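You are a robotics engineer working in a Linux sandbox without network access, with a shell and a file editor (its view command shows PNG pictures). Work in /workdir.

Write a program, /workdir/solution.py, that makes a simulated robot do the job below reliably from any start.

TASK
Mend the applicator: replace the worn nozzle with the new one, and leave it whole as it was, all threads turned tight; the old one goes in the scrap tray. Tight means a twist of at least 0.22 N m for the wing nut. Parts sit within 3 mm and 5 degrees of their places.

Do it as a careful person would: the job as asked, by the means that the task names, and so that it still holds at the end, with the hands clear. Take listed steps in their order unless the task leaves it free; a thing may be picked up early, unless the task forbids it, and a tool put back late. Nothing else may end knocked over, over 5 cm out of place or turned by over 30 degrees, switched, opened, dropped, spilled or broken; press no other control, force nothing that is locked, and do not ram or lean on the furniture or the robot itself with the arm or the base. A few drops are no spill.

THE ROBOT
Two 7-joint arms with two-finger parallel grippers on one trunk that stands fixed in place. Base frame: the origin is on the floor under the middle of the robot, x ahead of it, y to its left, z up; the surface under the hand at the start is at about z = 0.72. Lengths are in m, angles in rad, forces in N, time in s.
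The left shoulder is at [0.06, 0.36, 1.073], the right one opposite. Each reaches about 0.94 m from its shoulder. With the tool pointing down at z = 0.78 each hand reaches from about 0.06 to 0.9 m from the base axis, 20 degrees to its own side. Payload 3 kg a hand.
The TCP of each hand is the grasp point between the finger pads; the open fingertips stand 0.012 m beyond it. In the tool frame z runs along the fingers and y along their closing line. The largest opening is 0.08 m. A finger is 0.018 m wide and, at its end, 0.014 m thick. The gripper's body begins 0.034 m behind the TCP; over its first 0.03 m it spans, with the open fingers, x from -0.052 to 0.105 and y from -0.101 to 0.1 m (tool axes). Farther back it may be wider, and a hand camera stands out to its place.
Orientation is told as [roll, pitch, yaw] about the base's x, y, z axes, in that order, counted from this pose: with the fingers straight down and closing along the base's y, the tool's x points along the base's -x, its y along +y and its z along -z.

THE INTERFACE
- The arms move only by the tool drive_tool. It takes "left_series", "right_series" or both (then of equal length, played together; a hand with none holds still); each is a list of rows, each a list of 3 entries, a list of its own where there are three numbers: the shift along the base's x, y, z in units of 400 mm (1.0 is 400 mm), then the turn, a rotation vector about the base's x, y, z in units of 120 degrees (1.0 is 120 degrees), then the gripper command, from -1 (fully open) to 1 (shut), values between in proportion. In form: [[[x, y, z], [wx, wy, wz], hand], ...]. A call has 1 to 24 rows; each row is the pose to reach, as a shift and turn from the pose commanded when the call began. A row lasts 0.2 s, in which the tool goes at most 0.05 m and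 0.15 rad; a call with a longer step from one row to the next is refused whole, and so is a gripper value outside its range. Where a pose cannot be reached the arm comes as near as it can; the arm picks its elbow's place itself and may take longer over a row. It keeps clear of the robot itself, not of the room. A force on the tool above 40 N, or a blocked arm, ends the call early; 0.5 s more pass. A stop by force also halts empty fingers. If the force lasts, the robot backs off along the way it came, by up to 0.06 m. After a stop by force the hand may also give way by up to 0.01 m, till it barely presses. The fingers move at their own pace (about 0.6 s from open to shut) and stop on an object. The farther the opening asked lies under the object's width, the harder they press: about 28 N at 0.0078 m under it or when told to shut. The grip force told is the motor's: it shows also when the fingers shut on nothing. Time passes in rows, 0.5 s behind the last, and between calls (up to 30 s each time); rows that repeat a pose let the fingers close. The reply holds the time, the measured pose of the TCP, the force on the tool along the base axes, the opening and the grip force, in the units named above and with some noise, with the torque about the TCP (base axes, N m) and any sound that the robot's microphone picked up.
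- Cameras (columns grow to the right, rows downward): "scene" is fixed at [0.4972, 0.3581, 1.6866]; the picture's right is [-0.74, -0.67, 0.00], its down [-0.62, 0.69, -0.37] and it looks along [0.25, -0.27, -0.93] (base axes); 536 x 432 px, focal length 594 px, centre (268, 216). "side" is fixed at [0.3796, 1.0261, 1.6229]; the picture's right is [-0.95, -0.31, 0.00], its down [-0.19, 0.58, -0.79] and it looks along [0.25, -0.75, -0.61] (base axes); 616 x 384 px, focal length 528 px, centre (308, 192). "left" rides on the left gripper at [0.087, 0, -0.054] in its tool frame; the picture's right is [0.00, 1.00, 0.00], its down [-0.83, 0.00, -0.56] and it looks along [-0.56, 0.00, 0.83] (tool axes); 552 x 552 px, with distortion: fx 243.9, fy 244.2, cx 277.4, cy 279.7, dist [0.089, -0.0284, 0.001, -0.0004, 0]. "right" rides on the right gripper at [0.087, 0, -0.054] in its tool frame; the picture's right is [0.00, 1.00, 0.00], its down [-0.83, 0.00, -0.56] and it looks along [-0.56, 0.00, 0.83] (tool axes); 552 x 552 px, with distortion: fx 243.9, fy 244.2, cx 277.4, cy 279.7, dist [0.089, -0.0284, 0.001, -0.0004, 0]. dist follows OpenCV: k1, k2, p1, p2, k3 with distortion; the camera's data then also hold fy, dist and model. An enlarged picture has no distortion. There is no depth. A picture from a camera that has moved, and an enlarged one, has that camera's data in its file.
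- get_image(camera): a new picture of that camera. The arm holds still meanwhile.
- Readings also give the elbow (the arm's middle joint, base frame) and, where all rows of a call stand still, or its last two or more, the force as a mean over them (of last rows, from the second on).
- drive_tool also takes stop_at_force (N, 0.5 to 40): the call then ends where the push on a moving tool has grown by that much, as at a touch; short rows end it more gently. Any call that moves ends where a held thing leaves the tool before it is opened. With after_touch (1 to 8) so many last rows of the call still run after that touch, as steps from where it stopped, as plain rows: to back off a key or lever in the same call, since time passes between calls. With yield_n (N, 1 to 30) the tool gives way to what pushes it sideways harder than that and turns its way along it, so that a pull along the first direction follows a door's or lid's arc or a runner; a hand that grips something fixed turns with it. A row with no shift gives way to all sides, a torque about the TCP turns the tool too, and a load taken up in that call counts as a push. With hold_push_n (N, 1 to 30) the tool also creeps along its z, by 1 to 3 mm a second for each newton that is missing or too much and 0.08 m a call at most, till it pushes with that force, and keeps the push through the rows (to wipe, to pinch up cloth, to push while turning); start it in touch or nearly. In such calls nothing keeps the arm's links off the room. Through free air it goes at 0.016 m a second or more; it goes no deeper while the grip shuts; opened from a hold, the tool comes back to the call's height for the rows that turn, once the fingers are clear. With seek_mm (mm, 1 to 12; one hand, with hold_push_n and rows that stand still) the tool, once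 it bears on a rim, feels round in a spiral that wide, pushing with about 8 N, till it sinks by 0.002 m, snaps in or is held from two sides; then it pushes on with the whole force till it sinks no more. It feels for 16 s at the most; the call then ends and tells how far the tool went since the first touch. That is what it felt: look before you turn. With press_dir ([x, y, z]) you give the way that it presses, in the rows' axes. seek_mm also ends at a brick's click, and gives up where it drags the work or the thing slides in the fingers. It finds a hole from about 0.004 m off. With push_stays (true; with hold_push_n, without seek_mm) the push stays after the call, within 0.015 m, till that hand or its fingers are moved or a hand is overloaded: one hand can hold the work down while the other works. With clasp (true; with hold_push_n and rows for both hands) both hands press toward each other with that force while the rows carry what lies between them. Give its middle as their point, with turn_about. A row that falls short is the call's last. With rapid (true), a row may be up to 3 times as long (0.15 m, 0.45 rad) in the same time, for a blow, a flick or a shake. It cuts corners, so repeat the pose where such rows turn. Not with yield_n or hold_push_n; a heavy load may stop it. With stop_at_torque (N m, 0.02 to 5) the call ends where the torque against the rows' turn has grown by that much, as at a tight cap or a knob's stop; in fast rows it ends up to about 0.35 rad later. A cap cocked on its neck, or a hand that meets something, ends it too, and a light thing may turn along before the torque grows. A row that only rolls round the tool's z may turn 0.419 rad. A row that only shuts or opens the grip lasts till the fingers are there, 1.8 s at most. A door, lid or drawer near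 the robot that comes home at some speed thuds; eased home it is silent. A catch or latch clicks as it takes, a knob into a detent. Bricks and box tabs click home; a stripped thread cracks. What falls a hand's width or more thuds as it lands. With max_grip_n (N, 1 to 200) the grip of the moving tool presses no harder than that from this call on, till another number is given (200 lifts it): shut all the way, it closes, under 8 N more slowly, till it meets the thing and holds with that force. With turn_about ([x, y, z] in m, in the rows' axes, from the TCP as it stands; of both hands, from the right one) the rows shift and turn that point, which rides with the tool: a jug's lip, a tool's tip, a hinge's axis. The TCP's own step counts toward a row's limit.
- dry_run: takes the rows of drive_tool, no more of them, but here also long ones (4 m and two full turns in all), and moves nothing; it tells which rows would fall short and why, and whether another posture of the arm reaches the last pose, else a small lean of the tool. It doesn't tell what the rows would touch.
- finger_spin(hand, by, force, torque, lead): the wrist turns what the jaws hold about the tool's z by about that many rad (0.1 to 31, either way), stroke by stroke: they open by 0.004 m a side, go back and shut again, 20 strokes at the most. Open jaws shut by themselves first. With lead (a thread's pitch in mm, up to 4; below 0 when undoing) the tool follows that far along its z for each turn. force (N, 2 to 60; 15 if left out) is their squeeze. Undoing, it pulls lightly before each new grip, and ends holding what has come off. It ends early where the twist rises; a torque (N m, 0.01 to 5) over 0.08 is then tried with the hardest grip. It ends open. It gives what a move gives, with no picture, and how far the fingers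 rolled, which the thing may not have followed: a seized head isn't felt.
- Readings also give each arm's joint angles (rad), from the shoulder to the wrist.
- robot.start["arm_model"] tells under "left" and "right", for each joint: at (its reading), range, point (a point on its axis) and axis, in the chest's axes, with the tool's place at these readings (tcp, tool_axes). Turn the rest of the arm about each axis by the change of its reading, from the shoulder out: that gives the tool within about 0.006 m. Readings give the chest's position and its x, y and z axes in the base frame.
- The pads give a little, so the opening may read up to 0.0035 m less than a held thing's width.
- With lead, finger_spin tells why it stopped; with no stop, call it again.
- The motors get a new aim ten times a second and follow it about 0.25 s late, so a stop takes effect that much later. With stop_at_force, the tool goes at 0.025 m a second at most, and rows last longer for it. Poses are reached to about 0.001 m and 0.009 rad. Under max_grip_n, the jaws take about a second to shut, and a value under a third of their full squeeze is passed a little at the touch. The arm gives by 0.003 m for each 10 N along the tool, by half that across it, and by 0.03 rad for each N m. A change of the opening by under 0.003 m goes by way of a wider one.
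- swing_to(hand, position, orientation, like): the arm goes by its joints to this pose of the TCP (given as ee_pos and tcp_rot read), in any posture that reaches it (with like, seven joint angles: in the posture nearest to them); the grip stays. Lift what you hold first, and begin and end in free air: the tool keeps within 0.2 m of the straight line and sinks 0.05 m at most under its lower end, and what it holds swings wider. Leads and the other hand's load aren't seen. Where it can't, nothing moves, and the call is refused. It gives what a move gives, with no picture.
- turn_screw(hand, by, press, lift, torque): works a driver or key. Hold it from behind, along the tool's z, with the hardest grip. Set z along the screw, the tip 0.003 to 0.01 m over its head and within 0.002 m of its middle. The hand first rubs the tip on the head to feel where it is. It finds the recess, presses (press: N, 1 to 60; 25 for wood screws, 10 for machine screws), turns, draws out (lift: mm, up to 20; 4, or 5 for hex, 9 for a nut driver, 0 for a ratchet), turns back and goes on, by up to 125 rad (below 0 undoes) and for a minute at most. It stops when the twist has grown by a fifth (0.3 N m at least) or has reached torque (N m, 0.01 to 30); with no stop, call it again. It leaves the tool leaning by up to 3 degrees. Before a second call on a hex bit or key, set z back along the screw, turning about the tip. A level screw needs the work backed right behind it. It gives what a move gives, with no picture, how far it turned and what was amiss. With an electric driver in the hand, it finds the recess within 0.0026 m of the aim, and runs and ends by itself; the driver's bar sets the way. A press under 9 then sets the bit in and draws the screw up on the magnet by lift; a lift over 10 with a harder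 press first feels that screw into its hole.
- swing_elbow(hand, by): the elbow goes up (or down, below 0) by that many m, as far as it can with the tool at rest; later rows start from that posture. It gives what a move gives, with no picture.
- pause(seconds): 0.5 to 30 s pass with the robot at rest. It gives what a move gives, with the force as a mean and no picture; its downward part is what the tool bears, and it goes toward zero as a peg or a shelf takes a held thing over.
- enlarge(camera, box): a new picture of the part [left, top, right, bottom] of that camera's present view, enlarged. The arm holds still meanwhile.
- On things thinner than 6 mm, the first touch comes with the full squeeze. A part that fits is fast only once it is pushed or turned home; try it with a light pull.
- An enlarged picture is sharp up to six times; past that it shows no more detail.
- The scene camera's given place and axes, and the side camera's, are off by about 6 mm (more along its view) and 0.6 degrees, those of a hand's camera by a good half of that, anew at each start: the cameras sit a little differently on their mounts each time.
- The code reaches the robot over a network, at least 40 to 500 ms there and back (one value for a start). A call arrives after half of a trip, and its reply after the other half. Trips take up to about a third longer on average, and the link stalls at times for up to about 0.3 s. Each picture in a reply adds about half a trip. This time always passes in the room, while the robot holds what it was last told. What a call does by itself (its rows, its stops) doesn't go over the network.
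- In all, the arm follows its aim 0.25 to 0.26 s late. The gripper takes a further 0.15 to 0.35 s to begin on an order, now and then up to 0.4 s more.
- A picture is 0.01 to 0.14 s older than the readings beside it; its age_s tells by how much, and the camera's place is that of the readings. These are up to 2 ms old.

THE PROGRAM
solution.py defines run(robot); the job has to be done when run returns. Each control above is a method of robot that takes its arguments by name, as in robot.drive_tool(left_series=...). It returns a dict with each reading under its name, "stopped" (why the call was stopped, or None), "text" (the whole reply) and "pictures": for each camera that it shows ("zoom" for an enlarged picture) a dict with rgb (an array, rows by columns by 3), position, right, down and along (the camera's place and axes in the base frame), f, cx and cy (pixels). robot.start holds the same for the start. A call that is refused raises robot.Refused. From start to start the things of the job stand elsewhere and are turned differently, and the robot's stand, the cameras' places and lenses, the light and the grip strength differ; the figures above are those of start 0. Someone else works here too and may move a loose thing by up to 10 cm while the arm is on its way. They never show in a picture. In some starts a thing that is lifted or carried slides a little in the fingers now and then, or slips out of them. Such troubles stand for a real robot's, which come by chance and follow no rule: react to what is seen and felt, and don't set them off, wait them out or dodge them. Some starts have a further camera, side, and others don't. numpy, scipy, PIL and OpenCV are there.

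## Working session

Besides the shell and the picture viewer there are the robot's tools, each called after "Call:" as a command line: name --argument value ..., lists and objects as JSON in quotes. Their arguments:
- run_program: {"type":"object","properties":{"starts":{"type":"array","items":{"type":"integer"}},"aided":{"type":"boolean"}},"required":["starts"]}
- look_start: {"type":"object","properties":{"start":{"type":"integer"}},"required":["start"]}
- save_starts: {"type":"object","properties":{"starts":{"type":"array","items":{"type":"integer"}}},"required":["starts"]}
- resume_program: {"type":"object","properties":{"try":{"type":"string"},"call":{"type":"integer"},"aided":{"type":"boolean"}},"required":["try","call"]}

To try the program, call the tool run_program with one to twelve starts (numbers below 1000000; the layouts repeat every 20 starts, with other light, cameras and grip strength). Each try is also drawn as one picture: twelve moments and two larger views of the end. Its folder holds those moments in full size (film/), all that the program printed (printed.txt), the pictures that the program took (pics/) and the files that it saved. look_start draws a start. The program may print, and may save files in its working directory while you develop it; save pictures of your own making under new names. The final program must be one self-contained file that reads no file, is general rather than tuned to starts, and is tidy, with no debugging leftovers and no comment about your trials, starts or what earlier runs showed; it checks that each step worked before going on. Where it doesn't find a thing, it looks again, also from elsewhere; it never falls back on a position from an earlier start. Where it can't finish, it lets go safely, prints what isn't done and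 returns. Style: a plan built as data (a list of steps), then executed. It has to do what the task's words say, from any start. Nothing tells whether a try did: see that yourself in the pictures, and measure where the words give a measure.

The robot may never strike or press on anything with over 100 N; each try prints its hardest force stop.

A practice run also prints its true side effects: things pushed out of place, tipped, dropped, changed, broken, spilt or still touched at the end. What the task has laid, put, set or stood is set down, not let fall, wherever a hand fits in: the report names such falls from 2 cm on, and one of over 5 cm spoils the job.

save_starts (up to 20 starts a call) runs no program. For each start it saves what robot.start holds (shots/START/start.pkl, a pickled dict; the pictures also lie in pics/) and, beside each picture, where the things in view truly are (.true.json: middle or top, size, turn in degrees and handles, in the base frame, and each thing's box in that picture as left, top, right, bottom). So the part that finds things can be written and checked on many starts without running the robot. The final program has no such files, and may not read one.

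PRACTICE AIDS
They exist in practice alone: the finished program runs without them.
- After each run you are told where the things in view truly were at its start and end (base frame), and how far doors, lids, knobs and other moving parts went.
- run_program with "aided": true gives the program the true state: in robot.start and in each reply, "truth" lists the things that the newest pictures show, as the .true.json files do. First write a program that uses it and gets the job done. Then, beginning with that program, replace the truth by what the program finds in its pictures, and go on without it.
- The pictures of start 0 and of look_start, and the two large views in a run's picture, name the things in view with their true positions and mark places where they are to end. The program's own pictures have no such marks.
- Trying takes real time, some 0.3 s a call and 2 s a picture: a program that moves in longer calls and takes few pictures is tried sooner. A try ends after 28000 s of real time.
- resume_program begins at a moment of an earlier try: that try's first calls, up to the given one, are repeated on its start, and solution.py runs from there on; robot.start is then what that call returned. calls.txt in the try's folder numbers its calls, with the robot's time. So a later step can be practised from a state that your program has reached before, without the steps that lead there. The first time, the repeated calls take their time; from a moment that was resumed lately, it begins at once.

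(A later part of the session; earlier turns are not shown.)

```bash
cd /workdir && cat src/f_steps.py
```

```text
# ---------------------------------------------------------------- the job

STUD_SIDE = {'left nut': -1, 'right nut': 1}
HUB_WIDTH, NUT_OPENING = 0.017, 0.034
TIGHT = 0.22            # N m, as the task asks
TIGHTEN_TO = 0.65


class Job(Worker):
    """The steps of the plan. Each can be called again after a Trouble."""

    def __init__(self, robot):
        super().__init__(robot)
        self.parts = {name: Part(name, kind) for name, kind in [
            ('clamp plate', CLAMP_PLATE), ('worn nozzle', WORN_NOZZLE), ('new nozzle', NEW_NOZZLE),
            ('left nut', WING_NUT), ('right nut', WING_NUT), ('scrap tray', SCRAP_TRAY)]}
        self.undone = dict.fromkeys(STUD_SIDE, 0.0)  # radians by which each nut stands above its seat
        self.thread = dict.fromkeys(STUD_SIDE, PI)   # radians from each nut's seat to its thread's end, at most
        self.on_stud = set(STUD_SIDE)

    # Getting ready.

    def clear_right_arm(self):
        arm = Arm(self.robot, 'right')
        arm.move(Aim(*(arm.shoulder + (0.29, -0.14, -0.02))))

    def picture_from(self, *aims):
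        self.arm.move(*aims, hold=2)
        return self.look()

    def find_plate(self):
        """Pictures from high above the bench, and the clamp plate's pose in them."""
        views, plain = [], replace(CLAMP_PLATE, creases=())
        height = BENCH_ABOUT + PLATE_SEAT
        for x in (0.58, 0.68, 0.48):
            views += [self.picture_from(Aim(x, y, BENCH_ABOUT + 0.29)) for y in (0.32, 0.12, -0.08)]
            centres = clumps(plain, views, (), between(SPACE[..., 2] - height, -0.009, 0.021))
            for score, plate in best_first(locate(plain, views, (), height, centre, False)[0] for centre in centres):
                if score > 0.48:
                    return views, pose(plate[:3, 3], wrap(heading(plate) + PI / 2, PI) - PI / 2)
        raise Trouble('the applicator is nowhere to be seen')

    def survey(self):
        """Calibrate the camera on the applicator, feel its height, find the parts and map the bench."""
        views, plate = self.find_plate()
        x, y, z = plate[:3, 3]
        self.wood = bench_colour(views, (x, y))
        for view in views:
            view.balance(self.wood)
        high, near = Aim(x, y, z + 0.20), Aim(x, y, z + 0.095)
        views += [self.picture_from(high.but(x=x - 0.04, y=y - 0.2, yaw=-PI / 2)),
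                  self.picture_from(high.but(y=y + 0.05, yaw=-PI / 2))]
        close = [self.picture_from(near.but(yaw=yaw)) for yaw in (-PI / 2, -0.5, 0.5, 1.4)]
        x, y = calibrate(views + close, plate)[0][:2, 3]
        tip = z + NOZZLE_SEAT + 0.061 + 0.012
        self.arm.move(Aim(x, y, tip + 0.025, 1.4), Aim(x, y, tip + 0.025, 1.4, opening=0.0))
        if not self.arm.lower(tip - 0.03):
            raise Trouble('the hand did not feel the nozzle where it was seen')
        plate[2, 3] += self.arm.at.z - tip
        self.arm.move(near.but(yaw=1.4, opening=0.0))
        views += close + [self.picture_from(high.but(yaw=1.4)),
                          self.picture_from(high.but(x=x - 0.04, y=y - 0.2, yaw=1.2))]
        for _ in range(2):
            self.applicator, self.correction = calibrate(views, plate)
            plate = self.applicator
            for view in views:
                view.correct(self.correction)
        self.note_seats()
        for name in ('clamp plate', 'worn nozzle', *STUD_SIDE):
            self.parts[name].frame = self.seats[name].copy()
        for view in views:
            self.mark_known(view)
        for name in STUD_SIDE:
            self.see_wings(self.parts[name], close)
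        if not self.confirm(self.parts['clamp plate'], close):
            raise Trouble('what was taken for the applicator does not look like it')
        self.map_bench(views)

    def map_bench(self, views):
        loose = [self.parts['new nozzle'], self.parts['scrap tray']]
        for part in loose:
            part.frame = None
            found = self.sightings(part, views, self.likely_places(part, views), False)
            part.frame = found[0][1] if found and found[0][0] > SURE else None
        self.bench = Bench(views, self.level, self.solids())
        for part in loose:
            if part.frame is None:
                self.search(part)
                self.bench = Bench(views, self.level, self.solids())

    def note_seats(self):
        socket = shifted(self.applicator, UP * NOZZLE_SEAT)
        self.seats = {'clamp plate': self.applicator, 'worn nozzle': socket, 'new nozzle': socket}
        for name, side in STUD_SIDE.items():
            self.seats[name] = self.applicator @ pose((side * STUD_SPAN, 0, NUT_SEAT))

    def see_wings(self, nut, views):
        """Find which way the wings of a nut on its stud point."""
        frames = [pose(nut.frame[:3, 3], yaw) for yaw in np.arange(0, PI, PI / 24)]
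        nut.frame = max(frames, key=lambda frame: agreement(WING_NUT, frame, views))

    # The nuts.

    def find_nut(self, name):
        """The nut of this name. If it has been lost, look for it and note whether it is on its stud."""
        nut, seat = self.parts[name], self.seats[name]
        if nut.lost:
            self.search(nut)
            if (apart(nut.frame, seat) < 0.004 and lean(nut.frame) < 0.25
                    and 0 < nut.frame[2, 3] - seat[2, 3] + 0.004 < STUD_TOP - NUT_SEAT + 0.003):
                self.on_stud.add(name)
            else:
                self.on_stud.discard(name)
        return nut

    def stroke_ends(self, nut):
        """The hand's yaws between which it turns a nut."""
        high = self.arm.bearing(self.seats[nut.name][:3, 3]) + 1.7
        return high - PI, high

    def nut_aim(self, nut, yaw):
        x, y, z = self.seats[nut.name][:3, 3]
        return Aim(x, y, z + self.undone[nut.name] * THREAD_LEAD + WING_NUT.grip_height, yaw, opening=NUT_OPENING)

    def grip_nut(self, nut, yaw):
        """Take the fingers over the wings to this yaw, and shut them on the hub."""
        arm, goal = self.arm, self.nut_aim(nut, yaw)
        above = goal.raised(0.026)
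        if np.linalg.norm(np.subtract(arm.aim[:3], goal[:3])) < 0.008:
            arm.move(arm.aim.but(opening=NUT_OPENING), above.but(yaw=arm.aim.yaw), above, goal.raised(0.012), goal,
                     goal.but(opening=0.0), turn=0.4)
        else:
            self.travel(above)
            self.see_wings(nut, [self.look()])
            goal = goal.but(yaw=yaw + wrap(heading(nut.frame) - yaw, PI))
            arm.move(goal.raised(0.026))
            self.descend(goal)
            arm.set_opening(0.0)
        if abs(arm.at.opening - HUB_WIDTH) > 0.004:
            nut.lost = True
            raise Trouble(f'the fingers did not close on the hub of the {nut.name}')

    def turn_nut(self, nut, yaw, **how):
        """Turn the gripped nut until the hand has this yaw, following the thread."""
        arm, start = self.arm, self.arm.aim
        stopped = arm.move(start.but(yaw=yaw).raised((yaw - start.yaw) * THREAD_LEAD), **how)
        self.undone[nut.name] += arm.aim.yaw - start.yaw
        nut.frame = pose(self.seats[nut.name][:3, 3] + UP * self.undone[nut.name] * THREAD_LEAD, arm.aim.yaw)
        return stopped

    def feel_stud(self, name):
        """Correct a stud's place by the side force on the hand that grips its nut."""
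        self.seats[name][:2, 3] += np.clip(0.4 * (self.arm.GIVE * self.arm.force)[:2], -0.0004, 0.0004)

    def thread_holds(self):
        """Pull lightly on the gripped nut."""
        before = self.arm.at.z
        self.arm.move(self.arm.aim.raised(0.0035), hold=2)
        return self.arm.at.z - before < 0.0014

    def unscrew(self, name):
        """Turn a nut until it lifts off its stud."""
        nut = self.find_nut(name)
        low, high = self.stroke_ends(nut)
        for _ in range(30):
            if name not in self.on_stud:
                return
            self.grip_nut(nut, low - 0.4 + (heading(nut.frame) - low + 0.4) % PI)
            if self.undone[name] < 0.8:
                self.turn_nut(nut, min(self.arm.aim.yaw + 0.8, high), turn=0.07)
            if self.undone[name] < self.thread[name]:   # else it has been off before, and sits loose
                self.turn_nut(nut, high, turn=0.4, stop_at_torque=0.3)
                self.feel_stud(name)
            if self.thread_holds():
                self.thread[name] = self.undone[name] + PI
                continue
            self.undone[name] = self.thread[name]
            self.on_stud.remove(name)
            self.hold(nut, pose(UP * WING_NUT.grip_height), True)
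            if self.arm.move(self.arm.aim.raised(0.014), step=0.003, stop_at_force=7) and self.arm.force[2] < -2:
                self.held = None
                self.on_stud.add(name)
                self.thread[name] += PI
                self.arm.move(self.nut_aim(nut, self.arm.aim.yaw).but(opening=0.0))
            self.check_hold()
        raise Trouble(f'the {name} does not come off')

    def remove_nut(self, name):
        self.unscrew(name)
        self.put_aside(name)

    def put_on_stud(self, name):
        """Stand a nut on its stud and turn it until a pull shows that the thread has caught."""
        nut = self.find_nut(name)
        low, high = self.stroke_ends(nut)
        if name not in self.on_stud:
            start = self.seats[name][:3, 3] + UP * self.thread[name] * THREAD_LEAD
            places = [(pose(start, high + spin), 0.0) for spin in WING_NUT.spins]
            self.take(nut, places)
            seat = min(places, key=lambda place: abs(self.aim_to_put(place[0]).yaw - high))[0]
            self.push_home(seat, self.applicator[2, 3] + STUD_TOP - start[2], 0.0035)
            self.on_stud.add(name)
        for _ in range(3):
            self.undone[name] = self.thread[name]
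            for _ in range(2):
                self.grip_nut(nut, high + 0.4 - (high + 0.4 - heading(nut.frame)) % PI)
                self.arm.move(self.arm.aim.raised(-0.001))
                self.turn_nut(nut, low, turn=0.3)
            self.arm.move(self.arm.aim.raised(0.001))
            if self.thread_holds():
                return
            self.arm.lower(self.arm.aim.z - 0.006)
        self.on_stud.remove(name)
        raise Trouble(f'the thread of the {name} does not catch')

    def threaded_nut(self, name):
        nut = self.find_nut(name)
        if name not in self.on_stud:
            self.put_on_stud(name)
        return nut

    def leave_nut(self):
        self.arm.set_opening(NUT_OPENING)
        self.back_off()

    def run_down(self, name):
        """Turn a nut nearly down to where it sat, so that the plate stays level."""
        nut = self.threaded_nut(name)
        low, high = self.stroke_ends(nut)
        while self.undone[name] > PI + 0.3:
            self.grip_nut(nut, high + 0.4 - (high + 0.4 - heading(nut.frame)) % PI)
            if self.turn_nut(nut, max(low, self.arm.aim.yaw - self.undone[name] + PI), turn=0.4, stop_at_torque=0.3):
                break
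        self.leave_nut()

    def tighten(self, name):
        """Turn a nut till it resists, then in small steps till it bears a steady twist well above tight."""
        arm, nut = self.arm, self.threaded_nut(name)
        low, high = self.stroke_ends(nut)
        while self.undone[name] > -6 * PI:
            self.grip_nut(nut, high + 0.8 - (high + 0.8 - heading(nut.frame)) % PI)
            resists = self.turn_nut(nut, low, turn=0.07, stop_at_torque=0.4)
            while resists and arm.aim.yaw > low - 0.5:
                self.turn_nut(nut, arm.aim.yaw - 0.07, hold=3)
                if arm.twist > TIGHTEN_TO:
                    print(f'the {name} is tight: it bore {arm.twist:.2f} N m ({TIGHT} asked)')
                    arm.move(arm.aim.but(yaw=arm.aim.yaw + 0.12))
                    self.leave_nut()
                    return
        raise Trouble(f'the {name} does not get tight')

    # The other parts.

    def reserve_room(self):
        """Keep room for the worn nozzle in the tray, and the best bare spot for the plate and the fingers."""
        plate = self.parts['clamp plate']
        self.reserved[self.parts['worn nozzle']] = [turned((0, 0.025), (0.061, 0.025))], self.tray_places(0.01)[0][0]
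        place = self.best_move(plate, usual_grips(CLAMP_PLATE), self.free_places(plate)).place
        self.reserved[plate] = PLATE + [box((-0.01, 0.01), (-0.05, 0.05), (0, 0.012))], place

    def put_aside(self, name):
        part = self.parts[name]
        self.take(part, self.free_places(part))
        self.set_down(self.choose_place(self.free_places(part)))

    def clear_plate(self):
        """Find the plate and, if it lies on or against the applicator, put it aside."""
        plate = self.parts['clamp plate']
        if plate.lost:
            self.search(plate)
        if self.held or plate.kind.centre(plate.frame)[2] > self.level + 0.015:
            self.put_aside(plate.name)

    def tray_places(self, nearest=0.0):
        """Poses for a nozzle in the tray, from its middle toward the arm."""
        at = self.parts['scrap tray'].frame[:3, 3] + UP * TRAY_FLOOR
        bearing = self.arm.bearing(at)
        return [(pose(at - off * np.array([np.cos(bearing), np.sin(bearing), 0]), spin), 12 * off)
                for off in (nearest, 0.012, 0.024) for spin in WORN_NOZZLE.spins]

    def in_tray(self, part):
        x, y, z = carry(inv(self.parts['scrap tray'].frame), part.kind.centre(part.frame))
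        return max(abs(x), abs(y)) < 0.052 and z < 0.04

    def scrap_worn_nozzle(self):
        worn, tray = self.parts['worn nozzle'], self.parts['scrap tray']
        if worn.lost:
            self.search(worn)
        if not self.held and self.in_tray(worn) and sum(apart(worn.frame, old) < 0.06 for old in worn.awkward) > 2:
            print('the worn nozzle fell into the tray and cannot be gripped there; it stays as it lies')
            return
        self.take(worn, self.tray_places(), look=not self.is_seated(worn))
        for _ in range(4):
            if tray.lost:
                self.search(tray)
            planned = tray.frame
            self.travel(self.aim_to_put(self.choose_place(self.tray_places())).raised(0.045))
            tray.lost = not self.confirm(tray, [self.look()])
            if not tray.lost and apart(planned, tray.frame) < 0.01:
                break
        else:
            raise Trouble('the scrap tray does not stay where it was seen')
        self.set_down(self.choose_place(self.tray_places()))
        if not self.in_tray(worn):
            raise Trouble('the worn nozzle is not in the tray')

    def is_seated(self, part):
        off = np.linalg.norm(part.frame[:3, 3] - self.seats[part.name][:3, 3])
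        return not part.lost and part is not self.held and off < 0.003 and lean(part.frame) < np.radians(5)

    def fit_part(self, name, spins, entry):
        """Fetch a part, push it home at one of the (spin, extra cost) pairs and see that it sits there."""
        part, seat = self.parts[name], self.seats[name]
        if part.lost or self.is_seated(part) and not self.examine(part, seat):
            self.search(part)
        if self.is_seated(part):
            return
        places = [(seat @ pose(yaw=spin), extra) for spin, extra in spins]
        self.take(part, places)
        self.push_home(self.choose_place(places), entry, 0.004)
        part.frame = pose(seat[:3, 3], heading(part.frame))
        self.back_off()
        if not (self.confirm(part, [self.look()]) and self.is_seated(part)):
            part.lost = True
            raise Trouble(f'the {name} does not sit in its place')

    def fit_new_nozzle(self):
        self.fit_part('new nozzle', [(spin, 0.0) for spin in NEW_NOZZLE.spins], BODY_TOP - NOZZLE_SEAT)

    def fit_plate(self):
        self.fit_part('clamp plate', [(0.0, 0.0), (PI, 8.0)], NOZZLE_SEAT + 0.061)

    def inspect(self):
        """Measure from all sides how the parts sit."""
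        views = self.views_round(self.applicator[:2, 3], 0.165)
        for name in ('clamp plate', 'new nozzle', *STUD_SIDE):
            part = self.parts[name]
            if part.kind is WING_NUT:
                self.see_wings(part, views)
            seen = self.confirm(part, views, SHIFTS)
            frame = fit(SPOUT if part.kind is NEW_NOZZLE else part.kind, part.frame, views, FREE)
            off, tilt = np.linalg.norm(frame[:3, 3] - self.seats[name][:3, 3]), np.degrees(lean(frame))
            if not seen or off > 0.003 or tilt > 5:
                raise Trouble(f'the {name} is not seen in its place')
            print(f'the {name} sits {off * 1000:.1f} mm from its place and leans {tilt:.1f} degrees')

    def look_into_tray(self):
        """See that the worn nozzle is still in the tray; if not, put it there again."""
        worn, tray = self.parts['worn nozzle'], self.parts['scrap tray']
        if not self.held:
            views = self.views_round(tray.frame[:2, 3], 0.15)
            for part in (tray, worn):
                if part.lost or not self.confirm(part, views):
                    self.search(part)
        if self.held or not self.in_tray(worn):
            self.scrap_worn_nozzle()

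    # Coming away.

    def recover(self):
        """After a Trouble: get the hand into free air, with whatever it still holds."""
        arm = self.arm
        if mishap := self.review_hold():
            print(mishap)
        if not self.held:
            if arm.aim.opening == 0 and arm.at.opening > 0.004:     # the fingers may have caught something else
                arm.move(arm.aim, hold=2)
                arm.lower(arm.aim.z - 0.05 * (arm.at.opening > 0.004))
            arm.set_opening(float(np.clip(arm.at.opening + 0.017, NUT_OPENING, 0.08)))
        arm.move(arm.within_reach(arm.aim.raised(0.04)), step=0.005, stop_at_force=15)
        self.check_hold()

    def let_go(self):
        """Put down whatever is held."""
        if self.held:
            try:
                self.set_down(self.choose_place(self.better_places(self.held, self.free_places(self.held))))
            except Trouble:
                if self.held:
                    self.arm.lower(self.level, step=0.004)
                    self.release()

    def withdraw(self):
        arm = self.arm
        arm.move(arm.within_reach(arm.aim.but(z=max(arm.aim.z, arm.home.z - 0.05))), arm.home)


class Step(NamedTuple):
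    words: str
    action: callable
    args: tuple = ()
    repairs: tuple = ()     # steps that set things right again before another attempt


PLATE_ASIDE = Step('put the clamp plate aside', Job.clear_plate)
FIT_NOZZLE = Step('fit the new nozzle', Job.fit_new_nozzle)
PLAN = [
    Step('move the right arm out of the way', Job.clear_right_arm),
    Step('survey the bench', Job.survey),
    Step('find room for the parts', Job.reserve_room),
    Step('unscrew the left nut and put it aside', Job.remove_nut, ('left nut',)),
    Step('unscrew the right nut and put it aside', Job.remove_nut, ('right nut',)),
    PLATE_ASIDE,
    Step('put the worn nozzle in the scrap tray', Job.scrap_worn_nozzle),
    FIT_NOZZLE,
    Step('fit the clamp plate', Job.fit_plate, repairs=(PLATE_ASIDE, FIT_NOZZLE)),
    Step('start the left nut on its stud', Job.put_on_stud, ('left nut',)),
    Step('run the left nut down', Job.run_down, ('left nut',)),
    Step('start the right nut on its stud', Job.put_on_stud, ('right nut',)),
    Step('run the right nut down', Job.run_down, ('right nut',)),
    Step('tighten the right nut', Job.tighten, ('right nut',)),
    Step('tighten the left nut', Job.tighten, ('left nut',)),
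    Step('try the right nut again', Job.tighten, ('right nut',)),
    Step('inspect the applicator', Job.inspect),
    Step('look into the scrap tray', Job.look_into_tray),
]
ATTEMPTS = 7


def carry_out(job, step):
    """Whether the step could be done within a few attempts."""
    for attempt in range(ATTEMPTS):
        try:
            if attempt:
                job.recover()
                if not all(carry_out(job, repair) for repair in step.repairs):
                    return False
            step.action(job, *step.args)
            return True
        except (Trouble, ValueError) as trouble:    # ValueError: a fit or a choice had nothing to work on
            print(f'{step.words}: {trouble}')
    return False


def run(robot):
    job = Job(robot)
    left = list(PLAN)
    while left and carry_out(job, left[0]):
        print(f'done: {left.pop(0).words}')
    if left:
        carry_out(job, Step('let go', Job.recover))
        carry_out(job, Step('put down what is held', Job.let_go))
        print('NOT DONE: ' + '; '.join(step.words for step in left))
    carry_out(job, Step('withdraw the hand', Job.withdraw))
```

```bash
cd /workdir && cat src/e_job.py
```

```text
# ---------------------------------------------------------------- looking

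SURE = 0.75         # least agreement of outline and colour for a part to count as seen
SURE_ALL_ROUND = 0.69   # the same, for close views from all sides


class Watcher:
    """What the left hand knows of the bench, how it gets about and how it looks for things."""

    def __init__(self, robot):
        self.robot = robot
        self.arm = Arm(robot, 'left')
        self.mount = inv(self.arm.at.frame) @ camera_frame(robot.start['pictures']['left'])
        self.correction = np.eye(4)
        self.wood = self.applicator = self.bench = None
        self.parts = {}
        self.seats = {}                 # where the applicator's parts belong
        self.held = self.grip = None    # the part in the hand, and the hand's pose in its frame
        self.width = 0.0                # the opening at which it was gripped
        self.firm = False               # whether its pose in the hand is well known
        self.bumps = []                 # hand poses that met something unforeseen or were out of reach
        self.well_mapped = []           # places round which the map has been refined

    # What is where.

    @property
    def level(self):
        return self.applicator[2, 3] - PLATE_SEAT

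    def solids(self, without=None):
        """The applicator and the parts that lie about, as (shape, frame) pairs."""
        return [(BODY + STUDS, self.applicator)] + [
            (part.kind.shape, part.frame) for part in self.parts.values()
            if part.frame is not None and not part.lost and part not in (without, self.held)]

    def obstacles(self, without=None):
        """The solids, with the tray open at the top."""
        return [(TRAY_WALLS if shape is TRAY else shape, frame) for shape, frame in self.solids(without)]

    def in_the_way(self, part):
        """Whatever may hide a part."""
        held = [] if self.held in (None, part) else [(self.held.kind.shape, self.held.frame)]
        return self.obstacles(without=part) + held

    def review_hold(self):
        """Bring the held part's pose up to date. Returns what has gone wrong with it, if anything."""
        part, opening = self.held, self.arm.at.opening
        if not part:
            return None
        part.frame = self.arm.at.frame @ inv(self.grip)
        if self.arm.emptied or opening < (0.63 * self.width if self.firm else 0.003):
            self.held, part.lost = None, True
            return f'the {part.name} slipped out of the fingers'
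        if self.firm and opening < self.width - 0.003:
            self.doubt_grip(0.02)
            return f'the {part.name} has slid far down in the fingers'
        return None

    def doubt_grip(self, sag):
        """From now on the held part's pose in the hand is unsure; take it to hang lower by sag."""
        self.held.frame = shifted(self.held.frame, -sag * UP)
        self.grip, self.firm = inv(self.held.frame) @ self.arm.at.frame, False

    def check_hold(self):
        if mishap := self.review_hold():
            raise Trouble(mishap)

    # Getting about.

    def room_under(self, aims, pad):
        """For each aim, how far the hand and its load could sink before they meet something."""
        opening = self.arm.at.opening if self.held else max(aim.opening for aim in aims)
        points = hand_points(opening, opening)
        if self.held:
            points = np.vstack([points, carry(inv(self.grip), self.held.kind.points)])
        frames = np.array([aim.frame for aim in aims])
        return self.bench.room(self.bench.padded(self.obstacles(), pad), frames, points, self.arm.wrists(frames))

    def travel(self, goal):
        """Go to an aim, just high enough to clear everything; where the map shows no room, by feel."""
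        if self.arm.wound_up:
            self.rise(0.3)
            self.arm.unwind(self.arm.home.but(opening=self.arm.aim.opening))
        start = self.arm.aim
        change = np.subtract(goal, start)
        count = int(max(np.linalg.norm(change[:2]) / 0.035, np.abs(change[3:6]).sum() / 0.13)) + 1
        line = [self.arm.within_reach(Aim(*(start + change * share))) for share in np.arange(1, count) / count]
        line = [start, *(aim.but(z=min(start.z, goal.z)) if self.held else aim for aim in line), goal]
        if np.linalg.norm(change[:2]) > 0.006 or np.abs(change[3:6]).sum() > 0.1:
            margin = 0.012 if not self.held else self.held.kind.sag + 0.004 if self.firm else 0.035
            need = np.array([aim.z for aim in line]) + np.maximum(margin - self.room_under(line, 0.02), 0)
            need = ndimage.maximum_filter1d(need, 3)
            need = np.minimum(np.maximum.accumulate(need), np.maximum.accumulate(need[::-1])[::-1])
            line = [aim.but(z=z) for aim, z in zip(line, need)]
            line.insert(1, line[0])
        lack = max(0.002 - self.room_under([goal], 0.005)[0], 0)
        line[-1] = goal.but(z=max(line[-1].z, goal.z + lack))
        try:
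            for leg in (line[:1], line[1:], [goal.raised(lack)]) if self.held else (line + [goal.raised(lack)],):
                self.arm.move(*leg, step=0.018 if self.held else 0.045, hold=1)
                self.check_hold()
        except Trouble:
            if self.arm.stopped and not self.arm.emptied:
                self.bumps.append(goal.frame)
            raise
        if lack:
            self.descend(goal)

    def descend(self, goal):
        """Lower the hand to an aim, feeling for anything in its way."""
        touched = self.arm.move(goal, step=0.005, stop_at_force=5)
        self.check_hold()
        if touched and self.arm.at.z > goal.z + 0.003:
            self.bumps.append(goal.frame)
            raise Trouble('the hand met something on its way down')

    # Seeing.

    def look(self):
        picture = self.robot.get_image(camera='left')['pictures']['left']
        view = View(picture, self.mount, self.correction, self.arm.at.opening, self.wood)
        if self.applicator is not None:
            self.mark_known(view)
        return view

    def mark_known(self, view):
        """Note where the applicator's steel shows in a view, and what could be taken for a dark part."""
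        plate = self.parts['clamp plate']
        floor = self.bench.lookup(self.bench.off, view.hits(self.level)) if self.bench else np.zeros(view.size)
        view.steel = view.draw(BODY + STUDS, self.applicator, grow=2)
        if not plate.lost and plate.frame[2, 3] > self.applicator[2, 3] - 0.01:
            view.steel &= ~view.draw(PLATE, plate.frame)
        for colour, other in (('black', 'grey'), ('grey', 'black')):
            view.lookalikes[colour] = widened(floor, 2)
            for part in self.parts.values():
                if part.kind.colour == other and not part.lost:
                    view.lookalikes[colour] |= view.draw(part.kind.shape, part.frame, grow=2)

    def views_round(self, xy, height):
        """Pictures of a place from four sides, from this height above the bench or as low as there is room."""
        arm, views = self.arm, []
        yaws = arm.bearing(xy) + np.array([-2.8, -1.35, 0.1, 1.55])
        for yaw in yaws if arm.aim.yaw < yaws.mean() else yaws[::-1]:
            x, y = xy - 0.3 * (height - 0.07) * np.array([np.cos(yaw), np.sin(yaw)])
            aim = arm.within_reach(Aim(x, y, self.level + height, yaw, opening=0.0 if self.held else 0.08))
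            with suppress(OutOfReach):
                self.travel(arm.within_reach(aim.raised(max(0.018 - self.room_under([aim], 0.02)[0], 0))))
            views.append(self.look())
        return views

    def refine_map(self, part):
        """Map a part's surroundings from close by, unless that has been done. Returns whether the map is new."""
        xy = part.kind.centre(part.frame)[:2]
        if any(np.linalg.norm(xy - other) < 0.05 for other in self.well_mapped):
            return False
        self.rise(0.19)
        self.bench = self.bench.refined(self.views_round(xy, 0.19))
        self.well_mapped.append(xy)
        return True

    def confirm(self, part, views, axes=LEVEL):
        """Whether the part shows about where it is thought to be; if so, its pose is renewed."""
        frame = fit(part.kind, part.frame, views, axes)
        seen = agreement(part.kind, frame, views, self.in_the_way(part)) > SURE
        if seen:
            part.frame = frame
        return seen

    def sightings(self, part, views, centres, fallen):
        """(agreement, pose) pairs for a part near these centres, best first; none off the bench or on its twin."""
        kind, found = part.kind, []
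        for centre in centres:
            nearest = sorted(views, key=lambda view: view.distance(centre))[:5 if fallen else 8]
            found += locate(kind, nearest, self.in_the_way(part), self.level, centre, fallen)
        twins = [kind.centre(frame) for shape, frame in self.solids(without=part) if shape is kind.shape]
        return best_first((score, frame) for score, frame in found
                          if all(np.linalg.norm(kind.centre(frame) - twin) > 0.015 for twin in twins)
                          and not (self.bench and self.bench.lookup(self.bench.off, kind.centre(frame))))

    def likely_places(self, part, views):
        """Where these views show a part's colour in what should be empty space: on the bare bench, then on things."""
        bench, heights, size = self.bench, SPACE[..., 2], np.ptp(part.kind.corners[:, 1:], axis=0).max()
        spaces = [between(heights, self.level, self.level + size)]
        if part.frame is not None:
            ground = np.where(bench.ground > self.level + 0.03, bench.ground, self.level)
            ground = bench.painted(ground, self.obstacles(without=part))
            ceiling = ndimage.maximum_filter(ground, 9) + size
            spaces[0] &= bench.lookup(bench.ground < self.level + 0.005, SPACE)
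            spaces.append(between(heights, bench.lookup(ground, SPACE), bench.lookup(ceiling, SPACE))
                          & ~bench.lookup(widened(bench.off, 1), SPACE))
        for empty in spaces:
            near = np.linalg.norm(SPACE - self.arm.shoulder, axis=3) < self.arm.REACH
            yield from clumps(part.kind, views, self.in_the_way(part), empty & near)

    def examine(self, part, frame):
        """Whether a part shows from close by about at this pose, however it lies there; if so, its pose is renewed."""
        kind, centre = part.kind, part.kind.centre(frame)
        views = self.views_round(centre[:2], carry(frame, kind.corners)[:, 2].max() - self.level + 0.05)
        found = self.sightings(part, views, [centre], kind is not SCRAP_TRAY)
        part.lost = not found or found[0][0] < SURE_ALL_ROUND
        if not part.lost:
            part.frame = found[0][1] if part.frame is None else kind.like(found[0][1], part.frame)
        return not part.lost

    def search(self, part):
        """Find a part: first round the place where it was, then all over the bench."""
        kind = part.kind
        x, y = self.applicator[:2, 3]
        places = [(x - 0.08, y), (x - 0.1, y - 0.2), (x - 0.1, y + 0.22), (x + 0.08, y - 0.08), (x, y - 0.36)]
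        if part.frame is not None:
            places.insert(0, kind.centre(part.frame)[:2])
        seat = [kind.centre(self.seats[part.name]) + 0.004 * UP] if part.name in self.seats else []
        part.lost, views, tried = True, [], []

        def untried(centre):
            return all(np.linalg.norm(centre - other) > 0.015 for other in tried)

        while places and len(tried) < 12:
            self.rise(0.19)
            views += self.views_round(np.array(places.pop(0)), 0.19)
            hunches = []
            for centre in filter(untried, [*self.likely_places(part, views), *seat]):
                hunches += self.sightings(part, views, [centre], kind is not SCRAP_TRAY)[:1]
                if hunches and hunches[-1][0] > SURE:
                    break
            for score, frame in best_first(hunches)[:2]:
                if score > 0.5 and untried(kind.centre(frame)):
                    tried.append(kind.centre(frame))
                    self.rise(0.19)
                    if self.examine(part, frame):
                        return
                    if score > SURE:    # it has been moved since these views were taken
                        views, places = [], [tried[-1][:2], *places]
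                        break
        raise Trouble(f'the {part.name} is nowhere to be seen')

    def rise(self, height):
        """Go straight up, if the hand is not that high above the bench."""
        aim = self.arm.aim
        if aim.z < self.level + height - 0.02:
            self.arm.move(self.arm.within_reach(aim.but(z=self.level + height)), step=0.018 if self.held else 0.04)
            self.check_hold()


# ---------------------------------------------------------------- fetching and putting

HOVER = 0.055       # the hand looks at a part from this far above its grip
CRAMPED = 7.0       # the cost from which the map shows no room for the hand
HOPELESS = 20.0     # the cost from which a grip is not even tried by feel
OUT = 100.0
TOPPLE = 0.65       # a part that is let go at this tilt from lying on its side falls on its side


class Move(NamedTuple):
    cost: float
    crowding: float     # the share of the cost that is due to the hand's pose as it grips
    grip: Grip
    place: np.ndarray


class Worker(Watcher):
    """Chooses grips and places, and moves parts with them. Places are (pose, extra cost) pairs."""

    def __init__(self, robot):
        super().__init__(robot)
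        self.reserved = {}      # for a part, the (shape, frame) of the room that is kept free for it

    # Choosing.

    def kept_free(self, part):
        return [room for other, room in self.reserved.items() if other is not part]

    def cost_function(self, part, kept_free=()):
        """A function that tells how bad a grip is at each of a part's poses, for lack of room or of reach."""
        obstacles = [*self.obstacles(without=part), *kept_free]
        maps = [(self.bench.padded(obstacles, pad), weight) for pad, weight in ((0.0, 8), (0.005, 2), (0.015, 0.8))]

        def crowding(frames, points, maps):
            wrists = self.arm.wrists(frames)
            return sum(weight * np.interp(self.bench.room(heights, frames, points, wrists),
                                          [-0.05, -0.004, 0.002], [2, 1, 0]) for heights, weight in maps)

        def cost(poses, grip, extra=0.0, limit=OUT):
            """The costs with the extra ones; OUT for all but the likeliest few under the limit."""
            frames = poses @ grip.frame
            strain, points = self.arm.strain(frames), hand_points(grip.opening, grip.width)
            known = extra + np.where(strain < 10, strain, OUT)
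            for bump in self.bumps:
                off = np.abs(frames - bump)
                known += CRAMPED * ((off[:, :3, :3] < 0.35).all((1, 2)) & (off[:, :2, 3] < 0.02).all(1))
            few = np.flatnonzero(known < limit)
            rough = known[few] + crowding(frames[few], points[::7], maps[:1])
            few = few[np.argsort(rough)[:min(np.sum(rough < limit), 300)]]
            total = np.full(len(frames), OUT)
            total[few] = known[few] + crowding(frames[few], points, maps)
            return total
        return cost

    def best_move(self, part, grips, places, held=False):
        """The Move that serves best for gripping a part and taking it to one of the places."""
        cost, cost_there = self.cost_function(part), self.cost_function(part, self.kept_free(part))
        frames, extra = map(np.array, zip(*places))
        here = [0.0 if held else cost(part.frame[None], grip)[0] for grip in grips]
        best = Move(np.inf, np.inf, None, None)
        for crowding, grip in sorted(zip(here, grips), key=lambda pair: pair[0] + pair[1].extra):
            first = crowding + grip.extra
            if first + extra.min() >= best.cost:
                break
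            totals = first + cost_there(frames, grip, extra, min(best.cost - first, OUT))
            if totals.min() < best.cost:
                best = Move(totals.min(), crowding, grip, frames[totals.argmin()])
        return best

    def choose_place(self, places):
        """The best of the places for the held part."""
        grip = Grip(self.grip, self.width, min(self.arm.at.opening + 0.017, 0.08), 0.0)
        return self.best_move(self.held, [grip], places, held=True).place

    def free_places(self, part, tilt=0.0, spacing=2):
        """Bare spots where a part can be put out of the way, leaning by tilt."""
        bench, kind = self.bench, part.kind
        solids = self.solids(without=part) + self.kept_free(part)
        room = bench.CELL * ndimage.distance_transform_edt(bench.painted(bench.ground, solids) < bench.level + 0.005)
        to_edge = bench.CELL * ndimage.distance_transform_edt(~bench.off)
        to_others = bench.CELL * ndimage.distance_transform_edt(bench.off | (bench.ground < bench.level + 0.012))
        spots = bench.spots[::spacing, ::spacing].reshape(-1, 2)
        frames = np.array([shifted(np.eye(4), (*xy, bench.level)) for xy in spots[bench.lookup(room, spots) > 0.02]])
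        frames = frames[self.arm.spare_reach(frames) > 0.012]
        frames = np.concatenate([frames @ pose(yaw=yaw) for yaw in np.arange(-PI, PI, PI / 4)])
        lying = kind.resting(tilted(part.frame, tilt), np.zeros(2), 0.0)
        lying = pose(yaw=-np.arctan2(*(tilt_axis(lying) if tilt else lying[:3, 0])[1::-1])) @ lying
        corners = carry(lying, kind.corners)
        outline = surface_points(*zip(corners.min(0)[:2], corners.max(0)[:2]), 0, 0.02)
        placed = outline @ frames[:, :3, :3].transpose(0, 2, 1) + frames[:, None, :3, 3]
        spots = frames[:, :2, 3]
        cluttered = (bench.lookup(room, np.linspace(part.frame[:2, 3], spots, 12)) < 0.02).mean(0)
        extra = (np.interp(bench.lookup(room, placed).min(1), [0.005, 0.015, 0.035], [20, 1.5, 0])
                 + np.interp(bench.lookup(to_edge, placed).min(1), [0.015, 0.035, 0.07, 0.12], [20, 2.5, 0.6, 0])
                 + np.interp(bench.lookup(to_others, spots), [0.03, 0.11], [4, 0])
                 + np.interp(self.arm.spare_reach(frames), [0.012, 0.07], [1.5, 0])
                 + (6 + 12 * cluttered) * np.linalg.norm(spots - part.frame[:2, 3], axis=1))
        for other in self.parts.values():
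            if other is not part and other.kind in (SCRAP_TRAY, NEW_NOZZLE):
                extra += np.interp(np.linalg.norm(spots - other.frame[:2, 3], axis=1), [0.05, 0.11], [2, 0])
        for bump in self.bumps:
            extra += np.interp(np.linalg.norm(spots - bump[:2, 3], axis=1), [0.03, 0.09], [4, 0])
        return [(frames[i] @ lying, extra[i]) for i in np.argsort(extra)[:1500]]

    def with_onward(self, part, places, goals):
        """These like places, with the cost of gripping the part once it has settled there and going on to a goal."""
        cost, kind = self.cost_function(part), part.kind
        (frames, extra), (ends, end_extra) = map(np.array, zip(*places)), map(np.array, zip(*goals))
        settled = frames @ inv(frames[0]) @ kind.settled(frames[0], self.level)
        grips = usual_grips(kind) if lean(settled[0]) < 0.1 else makeshift_grips(kind, settled[0], 2)
        grips = grips[::1 + len(grips) // 80]
        onward = np.array([grip.extra + min(cost(ends, grip, end_extra).min(), end_extra.min() + HOPELESS)
                           for grip in grips])
        totals = [cost(settled, grips[i], extra) + onward[i] for i in np.argsort(onward)[:20]]
        return zip(frames, np.min(totals, axis=0))

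    def better_places(self, part, goals):
        """Places in the open for a part that lies or is held badly, with the cost of the moves that are left."""
        kind, places, least = part.kind, [], min(extra for _, extra in goals)
        for share in (0.0, 0.5, 1.0):
            standing = self.with_onward(part, self.free_places(part, share * kind.rights_from, 4), goals)
            places += [(frame, extra - least + share + 120 * kind.fall(frame)) for frame, extra in standing]
        for rest in kind.rests[1:]:
            if rest < lean(part.frame) + 0.4:
                tilt = rest + TOPPLE * (lean(part.frame) > rest + 2 * TOPPLE)
                lying = self.with_onward(part, self.free_places(part, tilt, 4), places)
                places += [(shifted(frame, 0.008 * UP), extra + 3) for frame, extra in lying]
        return [(frame, extra + 5 * sum(apart(frame, other) < 0.025 and abs(lean(frame) - lean(other)) < 0.6
                                        for other in part.awkward)) for frame, extra in places]

    def drag_places(self, part):
        """Places to which a part can slide, with the cost of gripping it there."""
        bench, cost, points = self.bench, self.cost_function(part), carry(part.frame, part.kind.points)
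        ways = turned((0, 0.03), (0, 0.055))[::2]
        frames = np.array([shifted(part.frame, way) for way in ways])
        swept = points + np.linspace(0, ways, 6)[:, :, None]
        blocked = (bench.lookup(bench.padded(self.obstacles(without=part), 0.0), swept) > swept[..., 2]).mean(2)
        blocked += 0.5 * (bench.lookup(bench.padded((), 0.015), swept) > bench.level + 0.005).mean(2)
        extra = 40 * (blocked - blocked[0]).max(0) + 20 * bench.lookup(widened(bench.off, 6), frames[:, :3, 3])
        return list(zip(frames, extra + np.min([np.full(len(frames), HOPELESS)] + [
            cost(frames, grip, grip.extra) for grip in makeshift_grips(part.kind, part.frame)[::5]], axis=0)))

    # Doing.

    def take(self, part, places, look=True):
        """Get a part into a firm grip in which it can go to one of the places, rearranging it first if need be."""
        for _ in range(12):
            if self.held and self.firm:
                return
            if self.held:
                self.set_down(self.choose_place(self.better_places(part, places)))
            elif part.lost:
                self.search(part)
                look = False
            else:
                self.reach_for(part, places, look)
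                look = True
        raise Trouble(f'the {part.name} cannot be got into a firm grip')

    def choose_move(self, part, places):
        """A Move for a part, and whether its grip is one of the usual ones that lead straight to the places.

        The map errs on the tall side, so the hand takes a closer look before it settles for another grip.
        """
        usual = self.best_move(part, usual_grips(part.kind) if lean(part.frame) < 0.1 else [], places)
        if usual.cost - min(extra for _, extra in places) < CRAMPED:
            return usual, True
        if self.refine_map(part):
            return self.choose_move(part, places)
        part.awkward.append(part.frame)
        makeshift = self.best_move(part, makeshift_grips(part.kind, part.frame), self.better_places(part, places))
        return (usual, True) if usual.cost < makeshift.cost + 1 else (makeshift, False)

    def drag_clear(self, part):
        """Press the shut fingers on a part and draw it into the open. Returns whether there was room to try."""
        arm, move = self.arm, self.best_move(part, presses(part.kind, part.frame), self.drag_places(part))
        if move.crowding > CRAMPED:
            return False
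        start, end = (arm.aim_for(frame @ move.grip.frame, 0.0) for frame in (part.frame, move.place))
        self.bumps.append(start.frame)
        self.travel(start.raised(0.012))
        part.lost = True
        if arm.lower(start.z - 0.006):
            arm.move(end.but(z=arm.aim.z), step=0.004, hold_push_n=3, press_dir=[0, 0, -1], stop_at_force=10)
            part.frame = move.place
        self.back_off()
        return True

    def reach_for(self, part, places, look):
        """Go to a part and, unless a look shows that it is not as expected, grip and lift it."""
        planned = part.frame
        (_, crowding, grip, _), usual = self.choose_move(part, places)
        may_topple = len(part.kind.rests) > 1 and lean(part.frame) < 0.1
        if crowding > (HOPELESS if may_topple else CRAMPED) and self.drag_clear(part):
            return
        if crowding > HOPELESS:
            part.lost = True
            raise Trouble(f'the {part.name} lies where the hand cannot get at it')
        self.travel(self.arm.aim_for(planned @ grip.frame, grip.opening).raised(HOVER))
        if look:
            part.lost = not self.confirm(part, [self.look()])
        if part.lost or apart(planned, part.frame) > 0.006:
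            return
        if part.kind.period < PI and usual:
            part.frame = shifted(planned, part.frame[:3, 3] - planned[:3, 3])
        goal = self.arm.aim_for(part.frame @ grip.frame, grip.opening)
        self.arm.move(goal.raised(HOVER))
        part.lost = True
        self.descend(goal)
        self.arm.set_opening(0.0)
        width = self.arm.at.opening
        if abs(width - grip.width) > 0.005 if usual else width < 0.6 * grip.width:
            self.bumps += [] if usual else [goal.frame]
            raise Trouble(f'the fingers did not close on the {part.name} as they should')
        part.frame, part.lost = shifted(self.arm.at.frame @ inv(grip.frame), UP * (goal.z - self.arm.at.z)), False
        if usual and part.kind.slips:
            part.frame = seen_in_hand(part.kind, part.frame, self.look(), ALONG_PADS)
        self.hold(part, inv(part.frame) @ self.arm.at.frame, usual)
        self.lift(0.03)

    def hold(self, part, grip, firm):
        self.held, self.grip, self.width, self.firm = part, grip, self.arm.at.opening, firm
        self.check_hold()

    def lift(self, height):
        """Draw the held part straight up; if it is caught or does not stay in the grip, let it down again."""
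        start, part = self.arm.aim, self.held
        caught = self.arm.move(start.raised(height), step=0.005, hold=4, stop_at_force=12)
        mishap = self.review_hold()
        if caught or mishap:
            if self.arm.at.opening > 0.003:
                self.arm.lower(start.z)
            self.release()
            part.lost = True
            self.bumps += [] if mishap else [start.frame]
            raise Trouble(mishap or f'the {part.name} does not come up')

    def check_grip(self):
        """See whether the held part has slid between the pads, and to where."""
        part = self.held
        if self.firm and part.kind.slips:
            view, kind = self.look(), replace(part.kind, colour=part.kind.held_colour or part.kind.colour)
            part.frame = seen_in_hand(kind, view.hand @ inv(self.grip), view, kind.slips)
            self.grip = inv(part.frame) @ view.hand

    def aim_to_put(self, frame):
        return self.arm.aim_for(frame @ self.grip, 0.0)

    def release(self):
        self.held = None
        self.arm.set_opening(min(self.arm.at.opening + 0.017, 0.08))

    def back_off(self):
        self.arm.move(self.arm.aim.raised(HOVER), step=0.02, hold=1)

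    def set_down(self, place):
        """Put the held part down at this pose, let go and look at it."""
        part = self.held
        slack = part.kind.sag if self.firm else 0.022
        self.travel(self.aim_to_put(place).raised(slack + 0.013))
        self.check_grip()
        goal = self.aim_to_put(place @ pose(yaw=self.firm * (self.arm.aim.yaw - self.aim_to_put(place).yaw)))
        self.arm.move(goal.raised(slack + 0.004))
        touched = self.arm.lower(goal.z - slack if self.firm else self.level)
        self.check_hold()
        if not touched or self.arm.at.z > goal.z + slack + 0.001:
            self.bumps.append(goal.frame)
            self.doubt_grip(0.02 if touched else 0.0)
            raise Trouble(f'the {part.name} found no footing where it was to stand')
        self.release()
        self.reserved.pop(part, None)
        part.frame = part.kind.settled(part.frame, part.kind.bottom(place))
        self.back_off()
        if not (self.firm and self.confirm(part, [self.look()])) and not self.examine(part, part.frame):
            self.search(part)

    def push_home(self, seat, entry, slack):
        """Lower the held part on to its seat, which it enters this much higher, and let go."""
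        part = self.held
        for _ in range(3):
            self.travel(self.aim_to_put(seat).raised(entry + part.kind.sag))
            self.check_grip()
            goal = self.aim_to_put(seat)
            self.arm.move(goal.raised(entry + 0.005), hold=1)
            self.arm.lower(goal.z - slack - 0.002)
            self.check_hold()
            if part.frame[2, 3] > seat[2, 3] + slack:
                self.arm.move(self.arm.aim, hold=2, hold_push_n=6, seek_mm=5, press_dir=[0, 0, -1])
                self.check_hold()
            if abs(part.frame[2, 3] - seat[2, 3]) < slack and apart(part.frame, seat) < 0.006:
                self.release()
                return
            self.lift(goal.z + entry + part.kind.sag - self.arm.aim.z)
        self.firm = False
        raise Trouble(f'the {part.name} does not go into its place')
```

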